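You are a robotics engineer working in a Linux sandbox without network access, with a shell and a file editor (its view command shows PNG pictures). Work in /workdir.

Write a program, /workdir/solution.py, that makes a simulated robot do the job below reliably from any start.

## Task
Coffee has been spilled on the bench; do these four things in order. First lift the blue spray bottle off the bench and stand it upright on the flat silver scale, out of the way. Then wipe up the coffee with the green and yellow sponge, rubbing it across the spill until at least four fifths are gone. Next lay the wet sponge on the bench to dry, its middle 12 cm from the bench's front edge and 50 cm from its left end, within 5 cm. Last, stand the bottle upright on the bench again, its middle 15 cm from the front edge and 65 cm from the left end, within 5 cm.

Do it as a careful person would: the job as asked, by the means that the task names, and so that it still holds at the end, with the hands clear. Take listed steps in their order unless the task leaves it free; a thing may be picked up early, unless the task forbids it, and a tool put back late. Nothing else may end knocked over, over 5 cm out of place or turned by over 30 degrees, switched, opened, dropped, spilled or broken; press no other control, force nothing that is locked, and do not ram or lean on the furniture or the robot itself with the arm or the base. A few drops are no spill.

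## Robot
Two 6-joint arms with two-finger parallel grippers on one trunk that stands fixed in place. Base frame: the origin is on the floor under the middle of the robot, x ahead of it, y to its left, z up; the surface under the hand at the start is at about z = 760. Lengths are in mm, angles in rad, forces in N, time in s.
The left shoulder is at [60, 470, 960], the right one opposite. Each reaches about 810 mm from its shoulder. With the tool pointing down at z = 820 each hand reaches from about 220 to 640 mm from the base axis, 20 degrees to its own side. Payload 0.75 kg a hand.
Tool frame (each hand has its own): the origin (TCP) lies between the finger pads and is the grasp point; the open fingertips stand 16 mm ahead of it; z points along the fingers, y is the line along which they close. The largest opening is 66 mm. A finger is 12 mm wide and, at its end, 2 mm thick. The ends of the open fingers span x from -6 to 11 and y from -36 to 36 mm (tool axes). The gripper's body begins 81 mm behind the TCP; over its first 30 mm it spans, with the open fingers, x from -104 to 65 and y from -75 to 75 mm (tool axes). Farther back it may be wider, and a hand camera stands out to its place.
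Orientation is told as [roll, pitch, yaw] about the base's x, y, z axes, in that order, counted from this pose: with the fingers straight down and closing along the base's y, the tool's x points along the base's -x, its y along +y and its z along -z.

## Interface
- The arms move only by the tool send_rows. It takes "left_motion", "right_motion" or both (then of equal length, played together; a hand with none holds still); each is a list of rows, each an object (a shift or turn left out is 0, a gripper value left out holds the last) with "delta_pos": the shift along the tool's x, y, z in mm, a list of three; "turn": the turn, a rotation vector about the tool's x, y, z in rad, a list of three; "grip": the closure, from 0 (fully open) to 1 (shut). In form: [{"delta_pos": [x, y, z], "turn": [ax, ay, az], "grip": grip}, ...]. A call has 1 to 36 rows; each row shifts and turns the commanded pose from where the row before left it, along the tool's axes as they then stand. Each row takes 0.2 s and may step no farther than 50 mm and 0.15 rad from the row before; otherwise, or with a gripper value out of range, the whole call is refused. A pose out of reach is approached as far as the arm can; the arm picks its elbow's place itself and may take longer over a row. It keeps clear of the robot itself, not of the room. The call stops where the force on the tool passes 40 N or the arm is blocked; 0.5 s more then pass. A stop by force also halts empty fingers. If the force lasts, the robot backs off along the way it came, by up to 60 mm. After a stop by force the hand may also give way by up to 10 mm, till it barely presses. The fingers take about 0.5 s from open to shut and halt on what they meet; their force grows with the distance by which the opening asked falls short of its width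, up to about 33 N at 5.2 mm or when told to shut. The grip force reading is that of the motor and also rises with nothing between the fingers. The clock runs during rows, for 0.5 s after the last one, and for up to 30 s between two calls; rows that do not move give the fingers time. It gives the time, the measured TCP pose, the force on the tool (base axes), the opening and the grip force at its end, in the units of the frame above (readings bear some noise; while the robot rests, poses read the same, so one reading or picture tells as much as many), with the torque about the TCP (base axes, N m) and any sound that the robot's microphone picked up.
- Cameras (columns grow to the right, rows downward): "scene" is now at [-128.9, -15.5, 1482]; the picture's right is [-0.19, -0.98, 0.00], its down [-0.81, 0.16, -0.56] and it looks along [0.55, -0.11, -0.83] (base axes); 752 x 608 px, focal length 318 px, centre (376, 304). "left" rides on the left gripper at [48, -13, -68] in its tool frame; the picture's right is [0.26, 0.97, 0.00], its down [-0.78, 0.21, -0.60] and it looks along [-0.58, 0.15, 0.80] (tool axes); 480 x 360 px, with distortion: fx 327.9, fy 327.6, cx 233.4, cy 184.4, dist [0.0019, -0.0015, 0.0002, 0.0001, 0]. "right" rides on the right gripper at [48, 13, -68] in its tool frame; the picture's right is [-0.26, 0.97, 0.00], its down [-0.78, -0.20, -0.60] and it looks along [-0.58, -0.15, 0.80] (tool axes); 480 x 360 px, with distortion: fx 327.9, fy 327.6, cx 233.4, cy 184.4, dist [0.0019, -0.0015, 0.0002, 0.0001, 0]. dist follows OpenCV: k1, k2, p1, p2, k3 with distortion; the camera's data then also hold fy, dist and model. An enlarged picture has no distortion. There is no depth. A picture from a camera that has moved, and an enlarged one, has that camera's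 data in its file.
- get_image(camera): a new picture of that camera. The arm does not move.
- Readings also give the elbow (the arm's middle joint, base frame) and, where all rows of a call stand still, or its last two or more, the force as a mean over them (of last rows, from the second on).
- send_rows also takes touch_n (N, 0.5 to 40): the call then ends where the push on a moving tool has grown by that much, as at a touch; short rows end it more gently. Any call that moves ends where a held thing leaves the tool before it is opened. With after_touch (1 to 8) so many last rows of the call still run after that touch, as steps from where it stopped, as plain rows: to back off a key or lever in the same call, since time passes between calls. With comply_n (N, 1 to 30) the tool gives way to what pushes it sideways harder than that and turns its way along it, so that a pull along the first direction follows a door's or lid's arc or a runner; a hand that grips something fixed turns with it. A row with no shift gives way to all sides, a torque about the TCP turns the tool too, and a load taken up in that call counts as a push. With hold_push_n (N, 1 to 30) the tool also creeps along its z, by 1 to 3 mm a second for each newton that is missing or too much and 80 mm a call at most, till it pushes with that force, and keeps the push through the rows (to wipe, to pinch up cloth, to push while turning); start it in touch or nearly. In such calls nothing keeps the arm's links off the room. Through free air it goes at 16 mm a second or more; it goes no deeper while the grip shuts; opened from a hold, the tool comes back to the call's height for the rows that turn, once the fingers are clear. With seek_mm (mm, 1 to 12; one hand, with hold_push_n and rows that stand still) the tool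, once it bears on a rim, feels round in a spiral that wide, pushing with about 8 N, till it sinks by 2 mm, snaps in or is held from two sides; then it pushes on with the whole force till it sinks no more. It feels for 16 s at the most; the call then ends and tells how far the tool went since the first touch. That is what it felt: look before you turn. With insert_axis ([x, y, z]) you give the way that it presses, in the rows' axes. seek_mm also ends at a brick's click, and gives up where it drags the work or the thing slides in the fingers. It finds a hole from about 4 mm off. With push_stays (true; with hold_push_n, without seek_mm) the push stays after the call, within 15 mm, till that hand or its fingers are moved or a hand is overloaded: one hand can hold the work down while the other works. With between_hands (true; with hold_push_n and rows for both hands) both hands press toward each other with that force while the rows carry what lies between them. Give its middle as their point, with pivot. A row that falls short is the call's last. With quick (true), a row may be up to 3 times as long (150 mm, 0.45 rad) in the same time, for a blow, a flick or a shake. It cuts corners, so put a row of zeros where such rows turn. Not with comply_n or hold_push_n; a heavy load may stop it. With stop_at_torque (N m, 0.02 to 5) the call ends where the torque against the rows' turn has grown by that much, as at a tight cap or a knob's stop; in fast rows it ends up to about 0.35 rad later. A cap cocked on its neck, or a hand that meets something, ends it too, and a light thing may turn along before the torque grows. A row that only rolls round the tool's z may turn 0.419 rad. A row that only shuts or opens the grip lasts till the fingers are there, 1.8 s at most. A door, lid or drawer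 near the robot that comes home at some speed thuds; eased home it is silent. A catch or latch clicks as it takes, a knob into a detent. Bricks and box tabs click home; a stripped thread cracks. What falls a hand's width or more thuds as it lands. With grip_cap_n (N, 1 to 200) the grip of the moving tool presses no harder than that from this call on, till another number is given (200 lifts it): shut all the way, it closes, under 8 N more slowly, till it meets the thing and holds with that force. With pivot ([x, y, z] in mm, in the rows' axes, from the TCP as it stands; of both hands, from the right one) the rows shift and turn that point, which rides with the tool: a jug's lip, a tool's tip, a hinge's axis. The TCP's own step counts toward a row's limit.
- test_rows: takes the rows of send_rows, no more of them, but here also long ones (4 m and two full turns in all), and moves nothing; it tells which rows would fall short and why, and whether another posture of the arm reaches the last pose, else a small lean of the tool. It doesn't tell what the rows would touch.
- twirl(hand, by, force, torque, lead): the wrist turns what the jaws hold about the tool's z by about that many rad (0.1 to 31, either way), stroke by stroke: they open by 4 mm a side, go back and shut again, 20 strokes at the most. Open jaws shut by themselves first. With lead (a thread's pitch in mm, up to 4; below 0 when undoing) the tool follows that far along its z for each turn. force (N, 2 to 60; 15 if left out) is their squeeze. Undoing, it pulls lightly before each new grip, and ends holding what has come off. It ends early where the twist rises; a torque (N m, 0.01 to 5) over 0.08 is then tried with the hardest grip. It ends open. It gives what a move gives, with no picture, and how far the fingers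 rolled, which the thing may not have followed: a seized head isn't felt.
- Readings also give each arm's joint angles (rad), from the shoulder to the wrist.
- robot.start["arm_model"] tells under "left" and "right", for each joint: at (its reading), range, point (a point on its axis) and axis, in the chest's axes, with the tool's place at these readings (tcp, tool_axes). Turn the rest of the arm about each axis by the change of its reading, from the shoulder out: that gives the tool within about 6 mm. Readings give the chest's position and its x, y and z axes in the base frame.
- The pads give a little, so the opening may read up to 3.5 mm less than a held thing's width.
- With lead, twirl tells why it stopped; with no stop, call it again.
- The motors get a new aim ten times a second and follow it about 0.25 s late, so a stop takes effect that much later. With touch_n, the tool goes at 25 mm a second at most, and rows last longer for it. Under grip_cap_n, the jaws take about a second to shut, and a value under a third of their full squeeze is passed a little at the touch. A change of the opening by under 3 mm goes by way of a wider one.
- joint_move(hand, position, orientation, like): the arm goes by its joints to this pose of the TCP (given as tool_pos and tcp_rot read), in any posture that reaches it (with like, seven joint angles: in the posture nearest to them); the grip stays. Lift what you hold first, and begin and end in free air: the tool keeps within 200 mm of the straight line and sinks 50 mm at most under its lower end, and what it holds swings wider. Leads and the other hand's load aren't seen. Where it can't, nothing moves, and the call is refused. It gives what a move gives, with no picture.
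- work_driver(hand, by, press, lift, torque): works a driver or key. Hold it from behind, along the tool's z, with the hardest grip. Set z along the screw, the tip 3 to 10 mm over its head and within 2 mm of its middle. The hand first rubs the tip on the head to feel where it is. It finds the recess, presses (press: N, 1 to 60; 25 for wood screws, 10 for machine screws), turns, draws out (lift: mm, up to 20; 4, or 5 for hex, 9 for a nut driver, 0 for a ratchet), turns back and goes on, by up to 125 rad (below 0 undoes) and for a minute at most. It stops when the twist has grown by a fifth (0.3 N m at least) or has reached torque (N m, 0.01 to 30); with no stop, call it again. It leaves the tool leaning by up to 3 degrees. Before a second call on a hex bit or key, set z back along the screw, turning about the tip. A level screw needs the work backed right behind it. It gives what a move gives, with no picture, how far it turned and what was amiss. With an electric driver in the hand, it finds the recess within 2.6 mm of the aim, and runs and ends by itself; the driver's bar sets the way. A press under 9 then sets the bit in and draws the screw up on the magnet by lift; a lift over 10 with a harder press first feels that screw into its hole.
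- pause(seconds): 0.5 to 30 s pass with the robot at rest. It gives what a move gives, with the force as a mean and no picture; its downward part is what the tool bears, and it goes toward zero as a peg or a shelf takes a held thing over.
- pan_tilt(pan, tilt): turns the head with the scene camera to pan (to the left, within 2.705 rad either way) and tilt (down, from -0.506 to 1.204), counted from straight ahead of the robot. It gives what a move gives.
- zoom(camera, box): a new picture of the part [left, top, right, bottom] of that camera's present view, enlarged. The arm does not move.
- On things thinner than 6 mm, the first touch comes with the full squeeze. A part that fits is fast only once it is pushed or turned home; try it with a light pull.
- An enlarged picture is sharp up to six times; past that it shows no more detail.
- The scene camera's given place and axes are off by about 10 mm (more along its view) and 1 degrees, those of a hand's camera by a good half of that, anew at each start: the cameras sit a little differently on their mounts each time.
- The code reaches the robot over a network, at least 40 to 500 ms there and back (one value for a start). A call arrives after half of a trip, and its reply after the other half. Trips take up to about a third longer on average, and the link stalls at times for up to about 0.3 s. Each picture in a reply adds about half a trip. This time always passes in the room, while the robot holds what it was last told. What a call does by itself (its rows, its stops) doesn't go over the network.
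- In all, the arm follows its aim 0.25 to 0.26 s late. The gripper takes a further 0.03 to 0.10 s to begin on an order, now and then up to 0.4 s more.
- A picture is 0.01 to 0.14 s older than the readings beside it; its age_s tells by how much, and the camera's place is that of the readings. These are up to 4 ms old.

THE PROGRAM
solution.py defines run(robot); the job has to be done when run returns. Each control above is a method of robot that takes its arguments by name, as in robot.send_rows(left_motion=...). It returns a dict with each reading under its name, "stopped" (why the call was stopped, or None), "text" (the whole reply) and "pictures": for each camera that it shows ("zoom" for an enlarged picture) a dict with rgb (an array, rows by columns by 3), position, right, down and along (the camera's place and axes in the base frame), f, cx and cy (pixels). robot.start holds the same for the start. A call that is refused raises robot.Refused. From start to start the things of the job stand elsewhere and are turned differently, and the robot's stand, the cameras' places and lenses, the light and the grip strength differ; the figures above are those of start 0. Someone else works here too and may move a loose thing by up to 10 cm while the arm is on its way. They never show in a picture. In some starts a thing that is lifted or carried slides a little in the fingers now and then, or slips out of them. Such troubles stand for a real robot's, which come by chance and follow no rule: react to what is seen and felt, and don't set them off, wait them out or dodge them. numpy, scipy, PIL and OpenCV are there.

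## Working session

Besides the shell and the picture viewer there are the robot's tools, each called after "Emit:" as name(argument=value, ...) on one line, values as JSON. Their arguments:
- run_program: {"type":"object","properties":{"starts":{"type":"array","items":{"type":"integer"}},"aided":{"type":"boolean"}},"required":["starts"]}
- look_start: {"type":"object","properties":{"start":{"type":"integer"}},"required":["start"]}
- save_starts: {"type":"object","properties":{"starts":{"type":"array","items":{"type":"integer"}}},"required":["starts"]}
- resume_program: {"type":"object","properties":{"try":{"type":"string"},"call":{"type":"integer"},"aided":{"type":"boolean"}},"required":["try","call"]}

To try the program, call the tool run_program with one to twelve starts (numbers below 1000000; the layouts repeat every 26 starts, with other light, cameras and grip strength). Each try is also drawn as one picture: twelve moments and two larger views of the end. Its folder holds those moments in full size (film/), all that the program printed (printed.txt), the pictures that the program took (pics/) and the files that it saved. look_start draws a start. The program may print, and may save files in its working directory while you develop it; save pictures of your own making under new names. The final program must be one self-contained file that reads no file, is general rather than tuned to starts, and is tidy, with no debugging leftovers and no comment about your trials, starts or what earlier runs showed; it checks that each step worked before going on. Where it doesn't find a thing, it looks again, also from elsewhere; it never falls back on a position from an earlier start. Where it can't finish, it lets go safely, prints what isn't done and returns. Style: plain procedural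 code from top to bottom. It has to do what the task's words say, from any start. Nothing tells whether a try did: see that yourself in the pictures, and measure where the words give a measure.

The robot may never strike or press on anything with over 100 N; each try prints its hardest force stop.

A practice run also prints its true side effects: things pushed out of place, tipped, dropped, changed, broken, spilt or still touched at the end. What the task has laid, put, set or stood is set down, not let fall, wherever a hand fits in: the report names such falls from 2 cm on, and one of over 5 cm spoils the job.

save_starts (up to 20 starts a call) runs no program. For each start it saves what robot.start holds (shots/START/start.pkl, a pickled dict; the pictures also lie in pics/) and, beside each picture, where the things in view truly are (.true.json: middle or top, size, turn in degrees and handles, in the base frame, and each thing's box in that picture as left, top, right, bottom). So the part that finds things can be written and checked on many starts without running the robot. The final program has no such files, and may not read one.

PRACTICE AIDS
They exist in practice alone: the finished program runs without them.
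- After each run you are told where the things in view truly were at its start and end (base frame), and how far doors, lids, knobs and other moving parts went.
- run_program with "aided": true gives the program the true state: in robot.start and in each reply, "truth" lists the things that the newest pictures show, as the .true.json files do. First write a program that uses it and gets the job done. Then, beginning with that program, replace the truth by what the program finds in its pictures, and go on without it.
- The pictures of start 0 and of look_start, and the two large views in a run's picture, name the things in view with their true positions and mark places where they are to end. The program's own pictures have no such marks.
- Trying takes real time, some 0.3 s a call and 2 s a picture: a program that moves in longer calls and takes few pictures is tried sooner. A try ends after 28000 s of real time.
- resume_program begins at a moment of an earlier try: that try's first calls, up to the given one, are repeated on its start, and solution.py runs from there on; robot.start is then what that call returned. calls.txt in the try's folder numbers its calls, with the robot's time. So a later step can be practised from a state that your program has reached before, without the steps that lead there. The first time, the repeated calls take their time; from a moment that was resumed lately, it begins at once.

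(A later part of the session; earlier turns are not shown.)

```bash
cd /workdir && cat src/c_motion.py src/d_look.py
```

```text
# ---------------------------------------------------------------- moving

def tool_pose(hand):
    rot = Rotation.from_euler("xyz", readings[hand + "_tcp_rot"]).as_matrix() @ TOOL_DOWN
    return np.array(readings[hand + "_tool_pos"], float), rot


def attitude(heading, lean):
    """Tool rotation with the fingers leaning from straight down toward `heading` and closing across it."""
    return Rotation.from_euler("yz", [-lean, heading]).as_matrix() @ TOOL_DOWN


def outward(hand, pos):
    return heading_of(pos - SHOULDER[hand])


def wrist_from_shoulder(hand, pos, rot):
    return pos - WRIST_TO_TCP * rot[:, 2] - SHOULDER[hand]


def strain(hand, pos, rot):
    """How awkward the pose is for the arm; infinite out of reach.

    It grows as elbow or wrist straighten and as forearm or tool roll toward the ends of their ranges.
    """
    wrist = wrist_from_shoulder(hand, pos, rot)
    distance = np.linalg.norm(wrist)
    if not 170 < distance < UPPER_ARM + FOREARM - 8:
        return np.inf
    at_wrist = np.arccos((distance**2 + FOREARM**2 - UPPER_ARM**2) / (2 * distance * FOREARM))
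    slope = np.arcsin(wrist[2] / distance) - at_wrist
    turn = attitude(heading_of(wrist), slope + np.pi / 2).T @ rot
    bend = np.arccos(np.clip(turn[2, 2], -1, 1))
    roll = max(abs(heading_of(turn[:, 2])), np.pi - abs(heading_of(turn[2])))
    excess = np.maximum([(distance - 480) / 80, (distance - 530) / 30, (0.4 - bend) / 0.2, (roll - 2.0) / 0.4], 0)
    return excess @ excess if bend < 2.1 else np.inf


def between(start, end, share):
    turn = Rotation.from_matrix(start[1].T @ end[1]).as_rotvec()
    return start[0] + share * (end[0] - start[0]), start[1] @ Rotation.from_rotvec(share * turn).as_matrix()


def way(start, end, count):
    """Evenly spaced poses on the straight way from one pose to another, the first left out."""
    return [between(start, end, share) for share in np.linspace(0, 1, count + 1)[1:]]


def forward(hand, joints):
    """The tool's pose at these joint angles, and how it shifts and turns with each joint."""
    model = known["arms"][hand]
    shift, rot = np.array(readings["chest position"]), np.transpose(readings["chest axes"])
    points, axes = [], []
    for point, axis, turn in zip(np.array(model["point"]), np.array(model["axis"]), joints - model["at"]):
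        points.append(shift + rot @ point)
        axes.append(rot @ axis)
        rot = rot @ Rotation.from_rotvec(axis * turn).as_matrix()
        shift = points[-1] - rot @ point
    pos = shift + rot @ model["tcp"]
    return pos, rot @ np.transpose(model["tool_axes"]), np.c_[np.cross(axes, pos - points), axes].T


def joints_for(hand, pose, joints):
    """The joint angles, near the given ones, that put the tool at the pose."""
    weight = np.repeat([1 / WRIST_TO_TCP, 1.0], 3)
    for _ in range(3):
        pos, rot, slopes = forward(hand, joints)
        error = np.r_[pose[0] - pos, Rotation.from_matrix(pose[1] @ rot.T).as_rotvec()] * weight
        slopes = slopes * weight[:, None]
        joints = joints + slopes.T @ np.linalg.solve(slopes @ slopes.T + 1e-3 * np.eye(6), error)
    return joints


def present_joints(hand):
    return joints_for(hand, tool_pose(hand), np.array(readings[hand + "_joint angles"]))


def line(start, end, step):
    """Poses from one to another, easing in and out, no farther apart than `step`."""
    angle = Rotation.from_matrix(start[1].T @ end[1]).magnitude()
    count = max(2, int(np.ceil(1.5 * max(np.linalg.norm(end[0] - start[0]) / step, angle / min(0.1, step / 150)))))
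    share = np.linspace(0, 1, count + 1)
    return [between(start, end, value) for value in share**2 * (3 - 2 * share)]


def rows_through(poses):
    return [{"delta_pos": (rot.T @ (next_pos - pos)).tolist(),
             "turn": Rotation.from_matrix(rot.T @ next_rot).as_rotvec().tolist()}
            for (pos, rot), (next_pos, next_rot) in zip(poses, poses[1:])]


def send(robot, hand, rows, **options):
    for first in range(0, len(rows), 36):
        readings.update(robot.send_rows(**{hand + "_motion": rows[first:first + 36]}, **options))
        if readings["stopped"]:
            known[hand + " lead"] = 0 * JOINT_LAG
            if "left the tool" in readings["stopped"]:
                known.pop("rest", None)
            raise RuntimeError(f"the {hand} arm was stopped: {readings['stopped']}")


def follow(robot, hand, poses):
    """Takes the tool through the poses, the first of which is its present one.

    Friction holds each joint some way behind its aim, so the aim leads by that much in the joint's direction of travel.
    """
    path, lead, aims = [present_joints(hand)], known.get(hand + " lead", 0 * JOINT_LAG), []
    for pose in poses:
        path.append(joints_for(hand, pose, path[-1]))
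        lead = np.clip(lead + 10 * (path[-1] - path[-2]), -JOINT_LAG, JOINT_LAG)
        ahead = forward(hand, path[-1])[2] @ lead
        aims.append((pose[0] + ahead[:3], Rotation.from_rotvec(ahead[3:]).as_matrix() @ pose[1]))
    send(robot, hand, rows_through(aims))
    reached = present_joints(hand)
    dragged = (abs(lead) == JOINT_LAG) & ((np.sign(lead) * (reached - path)).max(axis=0) > 0.003)
    known[hand + " lead"] = np.where(dragged, lead, np.clip(path[-1] + lead - reached, -JOINT_LAG, JOINT_LAG))


def stretched(hand, pos, rot):
    return np.linalg.norm(wrist_from_shoulder(hand, pos, rot)) > 525


def move(robot, hand, pos, rot, step=30.0, within=np.inf):
    """Goes straight to the pose, and again till it is `within` that distance.

    On a stretched arm the joints' friction reads as a large force, so there it goes slowly, and after
    a stop by force it eases off upward and tries again, more slowly still.
    """
    stops = runs = 0
    while runs < 4:
        slow = stretched(hand, pos, rot) or stretched(hand, *tool_pose(hand))
        pace = min(step, 16.0 / (1 + 1.5 * stops)) if slow else step
        try:
            follow(robot, hand, line(tool_pose(hand), (pos, rot), pace))
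        except RuntimeError:
            stops += 1
            if stops == 3 or not slow or "force" not in readings["stopped"]:
                raise
            here, turned = tool_pose(hand)
            send(robot, hand, rows_through(line((here, turned), (here + 8 * UP, turned), 3.0)))
            continue
        runs += 1
        if np.linalg.norm(tool_pose(hand)[0] - pos) < within:
            break
    here, turned = tool_pose(hand)
    if np.linalg.norm(here - pos) > within + 8 or Rotation.from_matrix(turned.T @ rot).magnitude() > 0.12:
        raise RuntimeError(f"the {hand} arm fell short of its aim")


def set_grip(robot, hand, closure, **options):
    send(robot, hand, [{"grip": closure}, {}], **options)
    return readings[hand + "_opening"]


def overhead(hand, pos, rot):
    """The place over pos at travelling height, drawn in toward the shoulder as far as the arm needs."""
    high = np.r_[pos[:2], max(pos[2], TRAVEL_Z)]
    inward = about_z(outward(hand, pos)) @ (-10, 0, 0)
    return min((high + count * inward for count in range(16)), key=lambda place: max(strain(hand, place, rot), 0.6))


def park(robot, hand):
    """Takes the empty hand up over everything and out to its own side; by its joints if the wrist has wound up."""
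    pos, rot = tool_pose(hand)
    if np.linalg.norm(pos - PARK[hand]) < 30:
        return
    if pos[2] < TRAVEL_Z - 15:
        move(robot, hand, overhead(hand, pos, rot), rot)
    heading = outward(hand, PARK[hand])
    try:
        move(robot, hand, PARK[hand], attitude(heading, 0.0))
        wound_up = readings[hand + "_joint angles"][WRIST_BEND] < 0
    except RuntimeError:
        wound_up = True
    if wound_up:
        move(robot, hand, tool_pose(hand)[0] + 40 * UP, tool_pose(hand)[1])
        readings.update(robot.joint_move(hand=hand, position=PARK[hand].tolist(), orientation=[0.0, 0.0, heading],
                                         like=known["arms"][hand]["at"]))


def travel(robot, hand, pos, rot):
    """Brings the parked hand to a pose from above."""
    if pos[2] < TRAVEL_Z - 40:
        move(robot, hand, overhead(hand, pos, rot), rot)
    move(robot, hand, pos, rot)


def lower_till_borne(robot, hand, depth):
    """Lowers the hand by short steps till it lags behind them because what it holds bears on something."""
    (x, y, _), rot = tool_pose(hand)
    lags = 0
    for _ in range(int(depth / 5)):
        height = tool_pose(hand)[0][2]
        move(robot, hand, np.array([x, y, height - 5]), rot)
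        lags = lags + 1 if height - tool_pose(hand)[0][2] < 2.2 else 0
        if lags == 5 or lags >= 2 and readings[hand + "_wrist_force"][2] > 7:
            return
    raise RuntimeError("nothing was felt under the hand")


def release(robot, hand, closure=0.0):
    """Opens the fingers to that closure, draws them back along their length and upward, and opens them fully."""
    set_grip(robot, hand, closure)
    pos, rot = tool_pose(hand)
    if pos[2] < TRAVEL_Z - 30:
        move(robot, hand, pos - rot @ (0, 0, 80 + 30 * rot[2, 2]) + 12 * UP, rot, 20.0)
    if closure:
        set_grip(robot, hand, 0.0)


# ---------------------------------------------------------------- looking

HEAD_POSES = ((0.15, 0.95), (0.6, 0.95), (-0.3, 0.95), (0.15, 0.5))
LOOKOUTS = {"left": (np.array([360.0, 370.0, 1070.0]), -1.4), "right": (np.array([360.0, -320.0, 1070.0]), 1.4)}


def scene_pictures(robot):
    """Whole pictures of the bench, one head pose after another for as long as they are asked for."""
    for pan, tilt in HEAD_POSES:
        if abs(np.subtract(readings["head pan, tilt"], (pan, tilt))).max() > 0.03:
            readings.update(robot.pan_tilt(pan=pan, tilt=tilt))
        known["scene"] = remounted(robot.get_image(camera="scene")["pictures"]["scene"], known["head mount"])
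        yield known["scene"]


def search_pictures(robot):
    """The scene pictures and, if more are asked for, one from each hand as it looks along the bench."""
    yield from scene_pictures(robot)
    for hand, (pos, heading) in LOOKOUTS.items():
        move(robot, hand, pos, attitude(heading, 0.0))
        pic = hand_picture(robot, hand)
        park(robot, hand)
        yield pic


def zoom_on(robot, point, radius):
    """An enlarged picture of what lies within `radius` of the point."""
    pic = known["scene"]
    half = pic["f"] * radius / ((point - pic["position"]) @ pic["along"])
    limit = np.array(pic["rgb"].shape[1::-1])
    middle = np.clip(project(pic, point), half, limit - half)
    box = np.clip(np.r_[middle - half, middle + half], 0, np.r_[limit, limit])
    close = robot.zoom(camera="scene", box=[int(value) for value in box])["pictures"]["zoom"]
    return remounted(close, known["head mount"])


def find_bench(robot):
    """The bench's front left corner and its axes: away from the front edge, and to the left."""
    for pic in scene_pictures(robot):
        edges = bench_edges(pic)
        if edges is not None:
            front, end, heading = edges
            axes = about_z(heading)
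            return front + axes[:, 1] * ((end - front) @ axes[:, 1]), axes
    raise RuntimeError("the bench's edges were not found")


def bench_place(from_front, from_left):
    corner, axes = known["bench"]
    return corner + axes @ (from_front, -from_left, 0)


def find_scale(robot):
    """The pose of the middle of the scale's top."""
    heading = heading_of(known["bench"][1][:, 0])
    for pic in scene_pictures(robot):
        middle, yaw, clearness = scale_outline(pic, heading, np.array([400.0, 0.0, SCALE_TOP_Z]), 450)
        if clearness > 0.62:
            return middle, about_z(yaw)
    raise RuntimeError("the scale was not found")


def scale_has_moved(robot):
    """Whether the scale shows much more clearly in another place than in the known one."""
    former, rot = known["scale"]
    pic = next(scene_pictures(robot))
    middle, _, clearness = scale_outline(pic, heading_of(rot[:, 0]), former, 120)
    in_place = scale_outline(pic, heading_of(rot[:, 0]), former, 12)[2]
    return clearness > max(in_place + 0.12, 0.62) and np.linalg.norm(middle - former) > 30


def on_scale(pos, margin=0.0):
    middle, rot = known["scale"]
    return bool((abs((pos - middle) @ rot)[:2] < SCALE_HALF - margin).all())


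def bottle_fits(robot, pic):
    """Poses that the bottle may have in the picture, standing ones first, each with its agreement."""
    for place in bottle_candidates(pic):
        close = zoom_on(robot, place + 120 * UP, 170) if pic is known["scene"] else pic
        pose = fit_level(close, BOTTLE, place)
        if on_scale(pose[0] - (20, 0, 0), 10):
            pose = fit_level(close, BOTTLE, np.r_[pose[0][0] - 15, pose[0][1], SCALE_TOP_Z])
        yield pose, agreement(close, BOTTLE, *pose)
    for place in neck_candidates(pic):
        close = zoom_on(robot, place, 220) if pic is known["scene"] else pic
        pose = fit_fallen(close, place)
        yield pose, agreement(close, BOTTLE, *pose)


def find_bottle(robot):
    """The pose of the bottle, standing or fallen, as the scene camera has it."""
    for pic in search_pictures(robot):
        doubtful = []
        for pose, shares in bottle_fits(robot, pic):
            if (shares > (0.68, 0.45)).all():
                return pose
            if (shares > (0.45, 0.35)).all():
                doubtful.append((shares @ BOTTLE["weights"], pose))
        if doubtful:
            return max(doubtful, key=lambda fit: fit[0])[1]
    raise RuntimeError("the bottle was not found")


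def is_upright(pose):
    return pose[1][2, 2] > 0.9


def sight(robot, hand, thing, pos, rot, spread):
    """The pose of the thing in the hand, near the expected one, as the scene camera has it; None if it doesn't show."""
    tcp, tool = tool_pose(hand)
    close = zoom_on(robot, np.r_[pos[:2], (pos[2] + tcp[2]) / 2], 190)
    forearm = [end + corner for end in (tcp - WRIST_TO_TCP * tool[:, 2], readings[hand + "_elbow"])
               for corner in np.r_[np.eye(3), -np.eye(3)] * 70]
    free = free_view(close, (tcp + GRIPPER_HULL @ tool.T, forearm))
    close["unhidden"] = np.max([free] + [colour_maps(close)[name] for name in thing["colours"]], axis=0)
    close["pivot"] = np.r_[pos[:2], tcp[2]]
    fit = refine(close, thing, pos, rot, spread, (30, 60, 120))
    return fit if agreement(close, thing, *fit).max() > 0.55 else None


def find_sponge(robot):
    """The sponge's shape, flat or on edge, and its pose as the scene camera has it."""
    corner, axes = known["bench"]
    for pic in search_pictures(robot):
        for place in sponge_candidates(pic):
            close = zoom_on(robot, place + 16 * UP, 130) if pic is known["scene"] else pic
            for shape, least in ((SPONGE, (0.75, 0.35)), (SPONGE_ON_EDGE, (0.55, 0.55))):
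                pose = fit_level(close, shape, place)
                if (agreement(close, shape, *pose) > least).all() and (pose[0] - corner) @ axes[:, 0] < FREE_DEPTH:
                    return shape, pose
    raise RuntimeError("the sponge was not found")


def find_spill(robot):
    """Bench points, 1 mm apart, of the largest brown patch."""
    for pic in scene_pictures(robot):
        front = bench_place(0, 600)
        points = grid((front[0], front[0] + 280), (-450, 450), 2.0, BENCH_Z)
        middle, rot = known["scale"]
        clear = (abs((points - middle) @ rot)[..., :2] > SCALE_HALF + 20).any(axis=2)
        count, labels, stats, _ = cv2.connectedComponentsWithStats(brown_patches(pic, points) * clear)
        if count > 1 and stats[1:, cv2.CC_STAT_AREA].max() > 150:
            close, points = look_at_patch(robot, points[labels == 1 + stats[1:, cv2.CC_STAT_AREA].argmax()])
            return points[brown_patches(close, points) > 0]
    raise RuntimeError("the spill was not found")


def look_at_patch(robot, patch):
    """An enlarged picture of a patch of the bench, and a grid of points that covers the patch and its surroundings."""
    low, high = patch.min(axis=0) - 15, patch.max(axis=0) + 15
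    close = zoom_on(robot, patch.mean(axis=0), np.linalg.norm(high - low) / 2 + 30)
    return close, grid((low[0], high[0]), (low[1], high[1]), 1.0, BENCH_Z)


def coffee_left(robot, spill):
    """The points of the spill that don't yet look like the bare bench around it."""
    close, points = look_at_patch(robot, spill)
    rim = np.concatenate([points[0], points[-1], points[:, 0], points[:, -1]])
    maps = colour_maps(close)
    tint, light = (sample(close, maps[name], spill[None])[0] - np.median(sample(close, maps[name], rim[None]))
                   for name in ("saturation", "log"))
    return spill[(tint > 0.17) | (light < -0.7)]


def free_view(pic, bodies):
    """1 where none of the convex bodies covers the picture."""
    mask = np.ones(pic["rgb"].shape[:2], np.float32)
    for corners in bodies:
        cv2.fillConvexPoly(mask, cv2.convexHull(project(pic, corners).astype(np.int32)), 0)
    return cv2.erode(mask, np.ones((5, 5)))


def hand_picture(robot, hand):
    """A picture past the open fingers, with the camera's place put right by where they show in it."""
    pic = robot.get_image(camera=hand)["pictures"][hand]
    pos, rot = tool_pose(hand)
    in_tool = {name: pic[name] @ rot for name in ("right", "down", "along")}
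    level = cv2.GaussianBlur(np.sqrt(pic["rgb"].max(axis=2).astype(np.float32)), (0, 0), 1)
    views = known.setdefault(hand + " views", [])
    if len(views) < 4:
        views.append({**pic, **in_tool, "position": (pic["position"] - pos) @ rot, "level": level})
        known[hand + " mount"] = hand_mount(views)
    pic["position"] = pic["position"] + rot @ known[hand + " mount"]
    pic["unhidden"] = free_view(pic, [pos + FINGER_HULL * (1, side, 1) @ rot.T for side in (1, -1)])
    pic["pivot"] = pos
    return pic


def measure(robot, hand, thing, pos, rot, spread):
    """The thing's pose near the expected one, seen from the hand, in terms of that arm's readings.

    The hand is tilted a little from its reading, so the thing seems tilted; its place is put right for that.
    """
    pic = hand_picture(robot, hand)
    tcp = pic["pivot"]
    seeming, across = tcp + tilt_of(rot) @ (pos - tcp), tool_pose(hand)[1][:, 1]
    fits = [refine(pic, thing, seeming + side * spread[0] * across, rot, spread, (22, 60, 130)) for side in (0, 1, -1)]
    scores = [agreement(pic, thing, *fit) @ thing["weights"] - np.linalg.norm(fit[0] - seeming) / 400 for fit in fits]
    found, rot = fits[np.argmax(scores)]
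    shown = agreement(pic, thing, found, rot) @ thing["weights"]
    found = tcp + tilt_of(rot).T @ (found - tcp)
    if shown < 0.65 or rot[2, 2] < np.cos(0.2) or np.linalg.norm(found - pos) > 50:
        raise RuntimeError(f"the {thing['name']} is not where it was seen")
    return found, rot


def sponge_clings(robot, hand, pos, rot):
    """Whether the sponge that lay at this pose has come up with an open fingertip."""
    pic = hand_picture(robot, hand)
    pic["pivot"] = pos + SPONGE_HEIGHT / 2 * UP
    pos, rot = refine(pic, SPONGE, pos, rot, CLINGING, (22, 60, 130))
    tcp, tool = tool_pose(hand)
    lowest = min((tcp + tool @ (FINGERTIPS + (0, side * SPONGE_HALF[1], 0)) - pos) @ rot[:, 2] for side in (1, -1))
    return agreement(pic, SPONGE, pos, rot)[0] > 0.7 and lowest < SPONGE_HEIGHT + 6


def tilt_of(rot):
    """The least rotation that takes the vertical to this rotation's z axis."""
    axis = np.cross(UP, rot[:, 2])
    return Rotation.from_rotvec(axis / np.sinc(np.arccos(np.clip(rot[2, 2], -1, 1)) / np.pi)).as_matrix()
```

```bash
cd /workdir && cat src/e_task.py
```

```text
# ---------------------------------------------------------------- planning a grip

def awkwardness(hand, pos, rot, thing, lifting):
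    """The arm's strain, plus the bottle's weight far out on the arm, or a sponge arm's nearness to the scale."""
    if thing is BOTTLE:
        excess = (np.linalg.norm((pos - SHOULDER[hand])[:2]) - (610 if lifting else 645)) / 30
    else:
        wrist = SHOULDER[hand] + wrist_from_shoulder(hand, pos, rot)
        arm = np.r_[np.linspace(pos, wrist, 3), np.linspace(wrist, SHOULDER[hand], 12)]
        excess = (170 - np.linalg.norm((arm - known["scale"][0])[:, :2], axis=1).min()) / 40
    return strain(hand, pos, rot) + max(excess, 0) ** 2


def plan_grip(thing, pos, rot, destinations, finals=np.radians(np.arange(-180, 180, 15))):
    """The easiest way to grip the thing across its y axis and carry it to the destinations.

    Gives its cost, the hand, the tool's turn from the thing (0 or pi), its lean and its heading at the destinations.
    """
    best = (np.inf,)
    height = BENCH_Z + thing["carried at"]
    for hand, flip, lean in itertools.product(SHOULDER, (0.0, np.pi), np.linspace(0, thing["most lean"], 9)):
        heading = heading_of(rot[:, 0]) + flip
        start = np.r_[pos[:2], height], attitude(heading, lean)
        first = awkwardness(hand, *start, thing, True)
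        grip_cost = 0.6 * lean / thing["most lean"] + 0.3 * known["failed"].count((hand, flip, lean))
        if abs(wrap(heading - outward(hand, pos))) > np.radians(110) or first + grip_cost > best[0]:
            continue
        for final in finals[abs(wrap(finals - outward(hand, destinations[0]))) < np.pi / 2]:
            ends = [(np.r_[place[:2], height], attitude(final, lean)) for place in destinations]
            worst = max(awkwardness(hand, *pose, thing, False) for pose in way(start, ends[0], 12) + ends)
            turning = 0.07 * abs(wrap(final - heading)) + 0.03 * abs(wrap(final - outward(hand, destinations[0])))
            best = min(best, (max(first, worst) + grip_cost + turning, hand, flip, lean, final))
    return best


def plan_carry(thing, pos, rot, destinations, stopover):
    """The plan for the grip and where it leads.

    That is the first destination, or the stopover if the way is much easier in two legs with a grip for each.
    """
    plan, place = plan_grip(thing, pos, rot, destinations), destinations[0]
    limit, least = plan[0] - 0.5 * 4 ** known["stopovers"], np.inf
    for yaw in np.radians(np.arange(0, 180, 30)):
        first = plan_grip(thing, pos, rot, [stopover], np.array([yaw, yaw - np.pi]))
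        second = plan_grip(thing, stopover, about_z(yaw), destinations) if first[0] < limit else (np.inf,)
        if second[0] < limit and first[0] + second[0] < least:
            least, plan, place = first[0] + second[0], first, stopover
    if plan[0] == np.inf:
        raise RuntimeError(f"neither arm reaches the {thing['name']}")
    known["grip"] = plan[1:4]
    return plan[1:], place


def grip_pose(pos, rot, grip, flip, lean):
    """The point at which the thing is held, and the tool's rotation then."""
    return pos + tilt_of(rot).T @ rot @ grip, rot @ attitude(flip, lean)


def put_back(robot, hand):
    """Sets down what the fingers still hold, where it was last on the bench or the scale."""
    if "rest" in known and 8 < readings[hand + "_opening"] < 63:
        pos, rot = tool_pose(hand)
        move(robot, hand, np.r_[known["rest"][:2], pos[2]], rot, 10.0)
        if "sponge grip" in known:
            move(robot, hand, np.r_[known["rest"][:2], BENCH_Z + known["sponge grip"][1][2]], rot, 6.0)
        else:
            lower_till_borne(robot, hand, 120)


def leave_sponge(robot, hand):
    """Opens a hand that is down at the sponge and takes it off. If the sponge comes along, it is set down again.

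    A fingertip that rises past the sponge's edge may snag on it, so fingers that held it first slide off its end.
    """
    if tool_pose(hand)[0][2] > BENCH_Z + 70:
        return
    first = -SPONGE_SLIDE if readings[hand + "_opening"] < 63 else 0.0
    set_grip(robot, hand, 0.0)
    low, tool = tool_pose(hand)
    lengthwise = about_z(heading_of(tool[:, 1]) - np.pi / 2)
    for slide in (first, SPONGE_SLIDE, -SPONGE_SLIDE, -SPONGE_SLIDE):
        for shift in ((slide, 0, 3), (slide, 0, 42), (0, 0, 42)):
            move(robot, hand, low + lengthwise @ shift, tool, 9.0)
        if not sponge_clings(robot, hand, low + tool @ FINGERTIPS - 14 * UP, lengthwise):
            return
        move(robot, hand, low, tool, 6.0)
    raise RuntimeError("the sponge clings to the fingers")


def let_go(robot):
    """Sets down whatever a hand holds, opens it and parks it."""
    for hand in SHOULDER:
        if np.linalg.norm(tool_pose(hand)[0] - PARK[hand]) > 30:
            for action in (put_back, leave_sponge, release, park):
                try:
                    action(robot, hand)
                except (RuntimeError, robot.Refused) as trouble:
                    print(f"While letting go: {trouble}")
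    known.pop("rest", None)
    known.pop("sponge grip", None)


# ---------------------------------------------------------------- the bottle

def short_of_bottle(hand, pos, rot, flip, lean):
    """The tool's pose for a last look at the bottle; a little to the camera's side, to see past its head."""
    tcp, tool = grip_pose(pos, rot, BOTTLE_GRIP, flip, lean)
    return tcp + tool @ (70, 20 if hand == "right" else -20, -55 - 30 * np.sin(lean)), tool


def bottle_viewpoint(hand, pos, rot, flip, lean):
    """A tool pose, short of the bottle and over its top, from which the hand camera sees all of it aslant."""
    headings = outward(hand, pos) + np.radians(np.arange(-60, 61, 10))
    views = [(pos + about_z(heading) @ (-150, 0, 262), attitude(heading, np.radians(18))) for heading in headings]
    aslant = abs(wrap(headings - heading_of(rot[:, 0]) - flip)) - 0.5 - 0.2 * (len(known["failed"]) % 3)
    near = short_of_bottle(hand, pos, rot, flip, lean)
    costs = np.array([max(strain(hand, *pose) for pose in way(near, view, 10)) for view in views]) + 0.2 * abs(aslant)
    return views[np.argmin(costs)]


def take_bottle(robot, hand, seen, flip, lean):
    """Grips the flat sides of the bottle's head; gives the bottle's pose as the scene camera then has it."""
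    travel(robot, hand, *bottle_viewpoint(hand, *seen, flip, lean))
    pos, rot = measure(robot, hand, BOTTLE, *seen, FROM_AFAR)
    near, tool = short_of_bottle(hand, pos, rot, flip, lean)
    if near[2] < pos[2] + 245:
        move(robot, hand, np.r_[near[:2], pos[2] + 262], tool, 25.0)
    move(robot, hand, near, tool, 20.0)
    pos, rot = measure(robot, hand, BOTTLE, pos, rot, FROM_NEAR)
    tcp, tool = grip_pose(pos, rot, BOTTLE_GRIP, flip, lean)
    move(robot, hand, tcp + tool @ (40, 0, -50 - 25 * np.sin(lean)), tool, 15.0)
    move(robot, hand, tcp, tool, 12.0, within=4.0)
    if not 19 < set_grip(robot, hand, 1.0, grip_cap_n=200) < 29:
        raise RuntimeError("the fingers missed the bottle's head")
    known["rest"] = tool_pose(hand)[0]
    guess = np.r_[(pos - known["biases"][-1])[:2], seen[0][2]], tilt_of(rot).T @ rot
    seen = sight(robot, hand, BOTTLE, *guess, GRIPPED) or (seen[0], guess[1])
    known["biases"].append(pos - seen[0])
    return seen


def tipping_up(pos, rot, lean, final, count):
    """The tool's poses as it tips the fallen bottle up by its neck, and the bottle's pose then.

    The foot's edge stays on the bench and slides in to where the body lay, while the tool turns to the final heading.
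    """
    heading, tilt = heading_of(rot[:, 2]), np.arccos(rot[2, 2])
    edge, foot = pos - BOTTLE_HALF_DEPTH * np.sin(tilt) * UP, pos + 55 * rot[:, 2]
    foot[2] = SCALE_TOP_Z if on_scale(foot, -20) else BENCH_Z
    poses = []
    for share in np.linspace(0, 1, count):
        turned, tilted = heading + share * wrap(final - heading), (1 - share) * tilt
        low = edge + share * (foot - edge) + BOTTLE_HALF_DEPTH * np.sin(tilted) * UP
        tool = attitude(turned, lean - tilted)
        poses.append((low - attitude(turned, -tilted) @ BOTTLE_NECK - 6 * tool[:, 2], tool))
    return poses, (foot, about_z(final - heading) @ tilt_of(rot).T @ rot)


def plan_raising(pos, rot, place):
    """The hand, lean and final heading with which the fallen bottle is most easily tipped up and taken to the place."""
    best = (np.inf,)
    for lean, final in itertools.product(np.radians((60, 70, 80)), np.radians(np.arange(-180, 180, 15))):
        poses, (foot, _) = tipping_up(pos, rot, lean, final, 9)
        poses.append((poses[-1][0] + place - foot + CARRY_HEIGHT * UP, poses[-1][1]))
        for hand in SHOULDER:
            worst = max(awkwardness(hand, *pose, BOTTLE, True) for pose in poses)
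            turning = 0.1 * abs(wrap(final - heading_of(rot[:, 2]))) + 0.2 * abs(wrap(final - outward(hand, place)))
            best = min(best, (worst + turning - 0.5 * lean + known["failed"].count((hand, lean)), hand, lean, final))
    if best[0] == np.inf:
        raise RuntimeError("neither arm reaches the fallen bottle")
    known["grip"] = best[1:3]
    return best[1:]


def raise_bottle(robot, hand, seen, lean, final):
    """Grips the fallen bottle's neck and tips it up; gives the bottle's pose as the scene camera then has it."""
    ((tcp, tool), _), standing = tipping_up(*seen, lean, final, 2)
    shape, neck = reframed(BOTTLE, seen[1], BOTTLE_NECK), seen[0] + seen[1] @ BOTTLE_NECK
    travel(robot, hand, tcp + tool @ (90, 0, -120), tool)
    pos, rot = measure(robot, hand, shape, neck, np.eye(3), PROPPED)
    move(robot, hand, tcp + pos - neck + tool @ (25, 0, -50), tool, 15.0)
    pos, rot = measure(robot, hand, shape, pos, rot, FROM_NEAR)
    poses, _ = tipping_up(seen[0] + pos - neck, seen[1], lean, final, 36)
    set_grip(robot, hand, PAST_TRIGGER)
    for short in (32, 0):
        move(robot, hand, poses[0][0] - short * tool[:, 2], tool, 6.0, within=3.0)
    if not 20 < set_grip(robot, hand, 1.0, grip_cap_n=200) < 35:
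        raise RuntimeError("the fingers missed the bottle's neck")
    known["rest"] = tool_pose(hand)[0]
    follow(robot, hand, [tool_pose(hand)] + poses[1:])
    known["rest"] = tool_pose(hand)[0]
    return sight(robot, hand, BOTTLE, *standing, NUDGED) or standing


def bottle_in_hand(robot, hand, held, standing):
    """The pose of the bottle that stood at `standing` when the tool, at the pose `held`, took it."""
    if readings[hand + "_opening"] < 15:
        raise RuntimeError("the bottle slipped out of the fingers")
    pos, rot = tool_pose(hand)
    turn = about_z(Rotation.from_matrix(rot @ held[1].T).as_rotvec()[2])
    expected = standing[0] + pos - held[0], turn @ standing[1]
    return sight(robot, hand, BOTTLE, *expected, HANGING) or expected


def bring_bottle(robot, hand, standing, turn, place):
    """Lifts the gripped bottle from its standing pose, turns it by that angle and stands it on the place."""
    held = tool_pose(hand)
    rise = BENCH_Z + CARRY_HEIGHT - standing[0][2]
    for height in (12, rise, rise):
        if tool_pose(hand)[0][2] < held[0][2] + height - 5:
            move(robot, hand, held[0] + height * UP, held[1], 10.0)
    if bottle_in_hand(robot, hand, held, standing)[0][2] < BENCH_Z + CARRY_HEIGHT - 16:
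        raise RuntimeError("the bottle slid in the fingers")

    move(robot, hand, held[0] + np.r_[(place - standing[0])[:2], rise], about_z(turn) @ held[1], 20.0)
    if on_scale(place) and scale_has_moved(robot):
        raise RuntimeError("the scale has been moved")
    known["rest"] = tool_pose(hand)[0]
    pos, rot = bottle_in_hand(robot, hand, held, standing)
    if rot[2, 2] < np.cos(0.16):
        tcp, tool = tool_pose(hand)
        move(robot, hand, tcp + max(place[2] + 20 - pos[2], 0) * UP, tilt_of(rot).T @ tool, 10.0)
        pos, rot = bottle_in_hand(robot, hand, held, standing)
    tcp, tool = tool_pose(hand)
    move(robot, hand, tcp + place + 8 * UP - pos - rot @ BOTTLE_MIDDLE, tool, 8.0)
    lower_till_borne(robot, hand, 70)
    del known["rest"]


def carry_bottle(robot, seen, place):
    """Takes the bottle and stands it on the place, or beside the scale if another grip has to do the rest.

    Its pose and the place are given as the scene camera has them.
    """
    middle, rot = known["scale"]
    side = np.copysign(1.0, seen[0][1] + place[1] - 2 * middle[1])
    beside = np.r_[middle[:2], BENCH_Z] + rot @ (33, side * (SCALE_HALF[1] + 63), 0)
    if is_upright(seen):
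        (hand, flip, lean, final), place = plan_carry(BOTTLE, *seen, [place], beside)
        standing = take_bottle(robot, hand, seen, flip, lean)
        bring_bottle(robot, hand, standing, final - heading_of(standing[1][:, 0]) - flip, place)
        known["stopovers"] += place is beside
        release(robot, hand)
    else:
        hand, lean, final = plan_raising(*seen, beside)
        bring_bottle(robot, hand, raise_bottle(robot, hand, seen, lean, final), 0.0, beside)
        release(robot, hand, PAST_TRIGGER)
    park(robot, hand)


# ---------------------------------------------------------------- the sponge

# The sponge is as wide as the open fingers, so they roll in: one goes down beside it and keeps pushing it
# while the other passes its far edge. Each stage is roll, shift across and height over the pose of the grip.
ROLL_IN = ((0.3, 7.5, 43), (0.3, 7.5, 22), (0.29, -5.0, 22), (0.0, -21.0, 9))


def roll_in_pose(tips, tool, side, stage):
    """The tool's pose at or between the stages of rolling in, with the finger on that side (1 or -1) first."""
    roll, shift, height = (np.interp(stage, range(len(ROLL_IN)), column) for column in np.transpose(ROLL_IN))
    across = side * tool[:, 1]
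    rot = Rotation.from_rotvec(roll * np.cross(UP, across)).as_matrix() @ tool
    return tips + shift * across + height * UP - rot @ FINGERTIPS, rot


def straddle_sponge(robot, hand, pos, rot, flip, lean):
    """Brings the open fingers down on both sides of the sponge; gives its pose then."""
    tips, tool = grip_pose(pos, rot, SPONGE_GRIP, flip, lean)
    nearer = np.sign(tool[:, 1] @ (SHOULDER[hand] - tips))
    side = min((nearer, -nearer), key=lambda side: max(strain(hand, *roll_in_pose(tips, tool, side, 1)), 0.3))
    move(robot, hand, *roll_in_pose(tips + 4 * UP, tool, side, 0), 12.0)
    pos, rot = measure(robot, hand, SPONGE, pos, rot, FROM_NEAR)
    tips, tool = grip_pose(pos, rot, SPONGE_GRIP, flip, lean)
    for stage in (0, 1):
        move(robot, hand, *roll_in_pose(tips, tool, side, stage), 5.0, within=2.5)
    rolling = [roll_in_pose(tips, tool, side, stage) for stage in np.linspace(1, 3, 25)[1:]]
    follow(robot, hand, [tool_pose(hand)] + rolling)
    pos, rot = measure(robot, hand, SPONGE, pos + ROLL_IN[-1][1] * side * tool[:, 1], rot, NUDGED)
    tips, tool = grip_pose(pos, rot, SPONGE_GRIP, flip, lean)
    if abs((tips - tool_pose(hand)[0]) @ tool[:, 1]) > 3.5:
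        raise RuntimeError("the fingers are not round the sponge")
    move(robot, hand, tips - tool @ FINGERTIPS, tool, 4.0, within=3.0)
    return pos, rot


def tip_sponge(robot, hand, pos, rot, flip, lean):
    """Lays a sponge that stands on its edge flat, by a push from its green side."""
    tips, tool = grip_pose(pos, rot, 50 * UP, flip, lean)
    tcp = tips - tool @ FINGERTIPS
    move(robot, hand, tcp + 35 * UP, tool, 12.0)
    move(robot, hand, tcp, tool, 8.0, within=4.0)
    move(robot, hand, tcp + 60 * about_z(heading_of(rot[:, 1]))[:, 0], tool, 5.0)
    park(robot, hand)


def take_sponge(robot, shape, seen, plan):
    """Grips the sponge across its width and lifts it.

    Notes the hand, the TCP's offset from the lying sponge as the scene camera has it, and the rotation to work with.
    """
    hand, flip, lean, final = plan
    expected = seen[0] + known["biases"][-1]
    grips = [grip_pose(expected, seen[1], SPONGE_GRIP, flip, share * lean) for share in (1, 0.5, 0)]
    views = [(tips + tool @ (25, 0, -130), tool) for tips, tool in grips]
    travel(robot, hand, *min(views, key=lambda view: max(strain(hand, *view), 0.3)))
    pos, rot = measure(robot, hand, shape, *seen, FROM_AFAR)
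    if shape is SPONGE_ON_EDGE:
        tip_sponge(robot, hand, pos, rot, flip, lean)
        raise RuntimeError("the sponge stood on its edge")
    bias = pos - seen[0]
    known["biases"].append(bias)
    if np.linalg.norm(known["biases"][:-1] - bias, axis=1).min() > 22:
        raise RuntimeError("the sponge is not where it was seen")

    pos, rot = straddle_sponge(robot, hand, pos, rot, flip, lean)
    set_grip(robot, hand, 1.0, grip_cap_n=7)
    held, tool = tool_pose(hand)
    turn = about_z(final - heading_of(rot[:, 0]) - flip)
    known["rest"] = held
    known["sponge grip"] = hand, held - np.r_[(pos - bias)[:2], BENCH_Z], turn @ tool
    move(robot, hand, held + SPONGE_LIFT * UP, tool, 12.0)
    check_sponge(hand)


def check_sponge(hand):
    if not 34 < readings[hand + "_opening"] < 63:
        raise RuntimeError("the sponge is not properly in the fingers")


def move_sponge(robot, place, height, step):
    """Moves the held sponge to this height over a place on the bench."""
    hand, offset, tool = known["sponge grip"]
    move(robot, hand, place + offset + height * UP, tool, step)
    known["rest"] = tool_pose(hand)[0]
    check_sponge(hand)


def put_sponge(robot, place):
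    """Lays the held sponge on the place, allowing for how it is seen to sit in the fingers, and parks the hand."""
    move_sponge(robot, place, SPONGE_LIFT, 25.0)
    hand, offset, tool = known["sponge grip"]
    expected = tool_pose(hand)[0] - offset - 4 * UP, about_z(heading_of(tool[:, 1]) - np.pi / 2)
    seen = sight(robot, hand, SPONGE, *expected, PINCHED) or expected
    move_sponge(robot, place - np.r_[(seen[0] - expected[0])[:2], 0], -1, 6.0)
    del known["sponge grip"], known["rest"]
    leave_sponge(robot, hand)
    release(robot, hand)
    park(robot, hand)


def fetch_sponge(robot, destinations):
    """Takes the sponge with a grip that serves at the destinations, if need be after laying it down on the way."""
    for _ in range(3):
        shape, seen = find_sponge(robot)
        plan, place = plan_carry(SPONGE, *seen, destinations, bench_place(*SPONGE_STOPOVER))
        take_sponge(robot, shape, seen, plan)
        if place is destinations[0]:
            return
        put_sponge(robot, place)
        known["stopovers"] += 1
    raise RuntimeError("no good grip on the sponge was found")


def strokes_over(patch):
    """Places for the sponge's middle that rub it to and fro across the whole patch."""
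    low, high = np.percentile(patch, (1, 99), axis=0)
    along = (high - low)[0] / 2 + 8
    aside = max((high - low)[1] / 2 - SPONGE_HALF[1], 4)
    corners = [(1, 1), (-1, 1), (1, 0), (-1, -1), (1, -1), (-1, 0), (0, 0)]
    return [(low + high) / 2 + (x * along, y * aside, 0) for x, y in corners]


# ---------------------------------------------------------------- the four steps
# Each looks first. It gives True if its work is seen to be done, and else does it and gives False.

def bottle_to_scale(robot):
    if "scale" not in known or scale_has_moved(robot):
        known["scale"] = find_scale(robot)
    middle, rot = known["scale"]
    pan = middle + PAN_BEHIND_MIDDLE * rot[:, 0]
    seen = find_bottle(robot)
    if is_upright(seen) and np.linalg.norm(seen[0] - pan) < 30:
        return True
    carry_bottle(robot, seen, pan)
    return False


def wipe_spill(robot):
    if "spill" not in known:
        known["spill"], known["wipes"] = find_spill(robot), 0
    spill, aside = known["spill"], bench_place(*SPONGE_PLACE)
    coffee = coffee_left(robot, spill)
    if known["wipes"] and len(coffee) < 0.06 * len(spill):
        return True
    strokes = strokes_over(coffee if known["wipes"] else spill)
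    if "sponge grip" not in known:
        fetch_sponge(robot, [strokes[0], strokes[3], strokes[4], aside])
    press = min(3 + 2.5 * known["wipes"], 9)
    move_sponge(robot, strokes[0], SPONGE_LIFT, 25.0)
    move_sponge(robot, strokes[0], -press, 6.0)
    for place in strokes[1:]:
        move_sponge(robot, place, -press, 14.0)
    known["wipes"] += 1
    move_sponge(robot, strokes[-1], SPONGE_LIFT, 10.0)
    move_sponge(robot, aside + (0, 20, 0), SPONGE_LIFT, 25.0)
    return False


def lay_sponge(robot, within=25.0):
    place = bench_place(*SPONGE_PLACE)
    if "sponge grip" not in known:
        shape, (pos, _) = find_sponge(robot)
        if shape is SPONGE and np.linalg.norm(pos - place) < within:
            return True
        fetch_sponge(robot, [place])
    put_sponge(robot, place)
    return False


def bottle_to_bench(robot, within=25.0):
    place = bench_place(*BOTTLE_PLACE)
    seen = find_bottle(robot)
    if is_upright(seen) and np.linalg.norm(seen[0] + seen[1] @ BOTTLE_MIDDLE - place) < within:
        return True
    carry_bottle(robot, seen, place)
    return False


def survey(robot):
    for hand in SHOULDER:
        park(robot, hand)
    known["head mount"] += head_mount(list(scene_pictures(robot)))
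    known["bench"] = find_bench(robot)
    return True


def check_places(robot):
    return lay_sponge(robot, 38.0) and bottle_to_bench(robot, 38.0)


STEPS = (
    ("find the bench", survey),
    ("stand the bottle on the scale", bottle_to_scale),
    ("wipe up the coffee", wipe_spill),
    ("lay the sponge in its place", lay_sponge),
    ("stand the bottle in its place", bottle_to_bench),
    ("see that both are still in their places", check_places),
)


def complete(robot, step):
    """Repeats a step till it is seen to be done; after any trouble the hands let go and it starts afresh."""
    known.update(grip=None, failed=[], stopovers=0)
    for _ in range(10):
        try:
            if step(robot):
                return True
        except (RuntimeError, robot.Refused) as trouble:
            print(f"Starting afresh, as {trouble}")
            known["failed"].append(known["grip"])
            let_go(robot)
    return False


def run(robot):
    readings.update(robot.start)
    known.clear()
    known["arms"] = robot.start["arm_model"]
    known["head mount"] = np.zeros(6)
    known["biases"] = [np.zeros(3)]  # for each grip, the thing's place in the arm's readings less that in the scene
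    for number, (_, step) in enumerate(STEPS):
        if not complete(robot, step):
            let_go(robot)
            print("Not done: " + "; ".join(name for name, _ in STEPS[number:]))
            return
    print("All four steps are done.")
```

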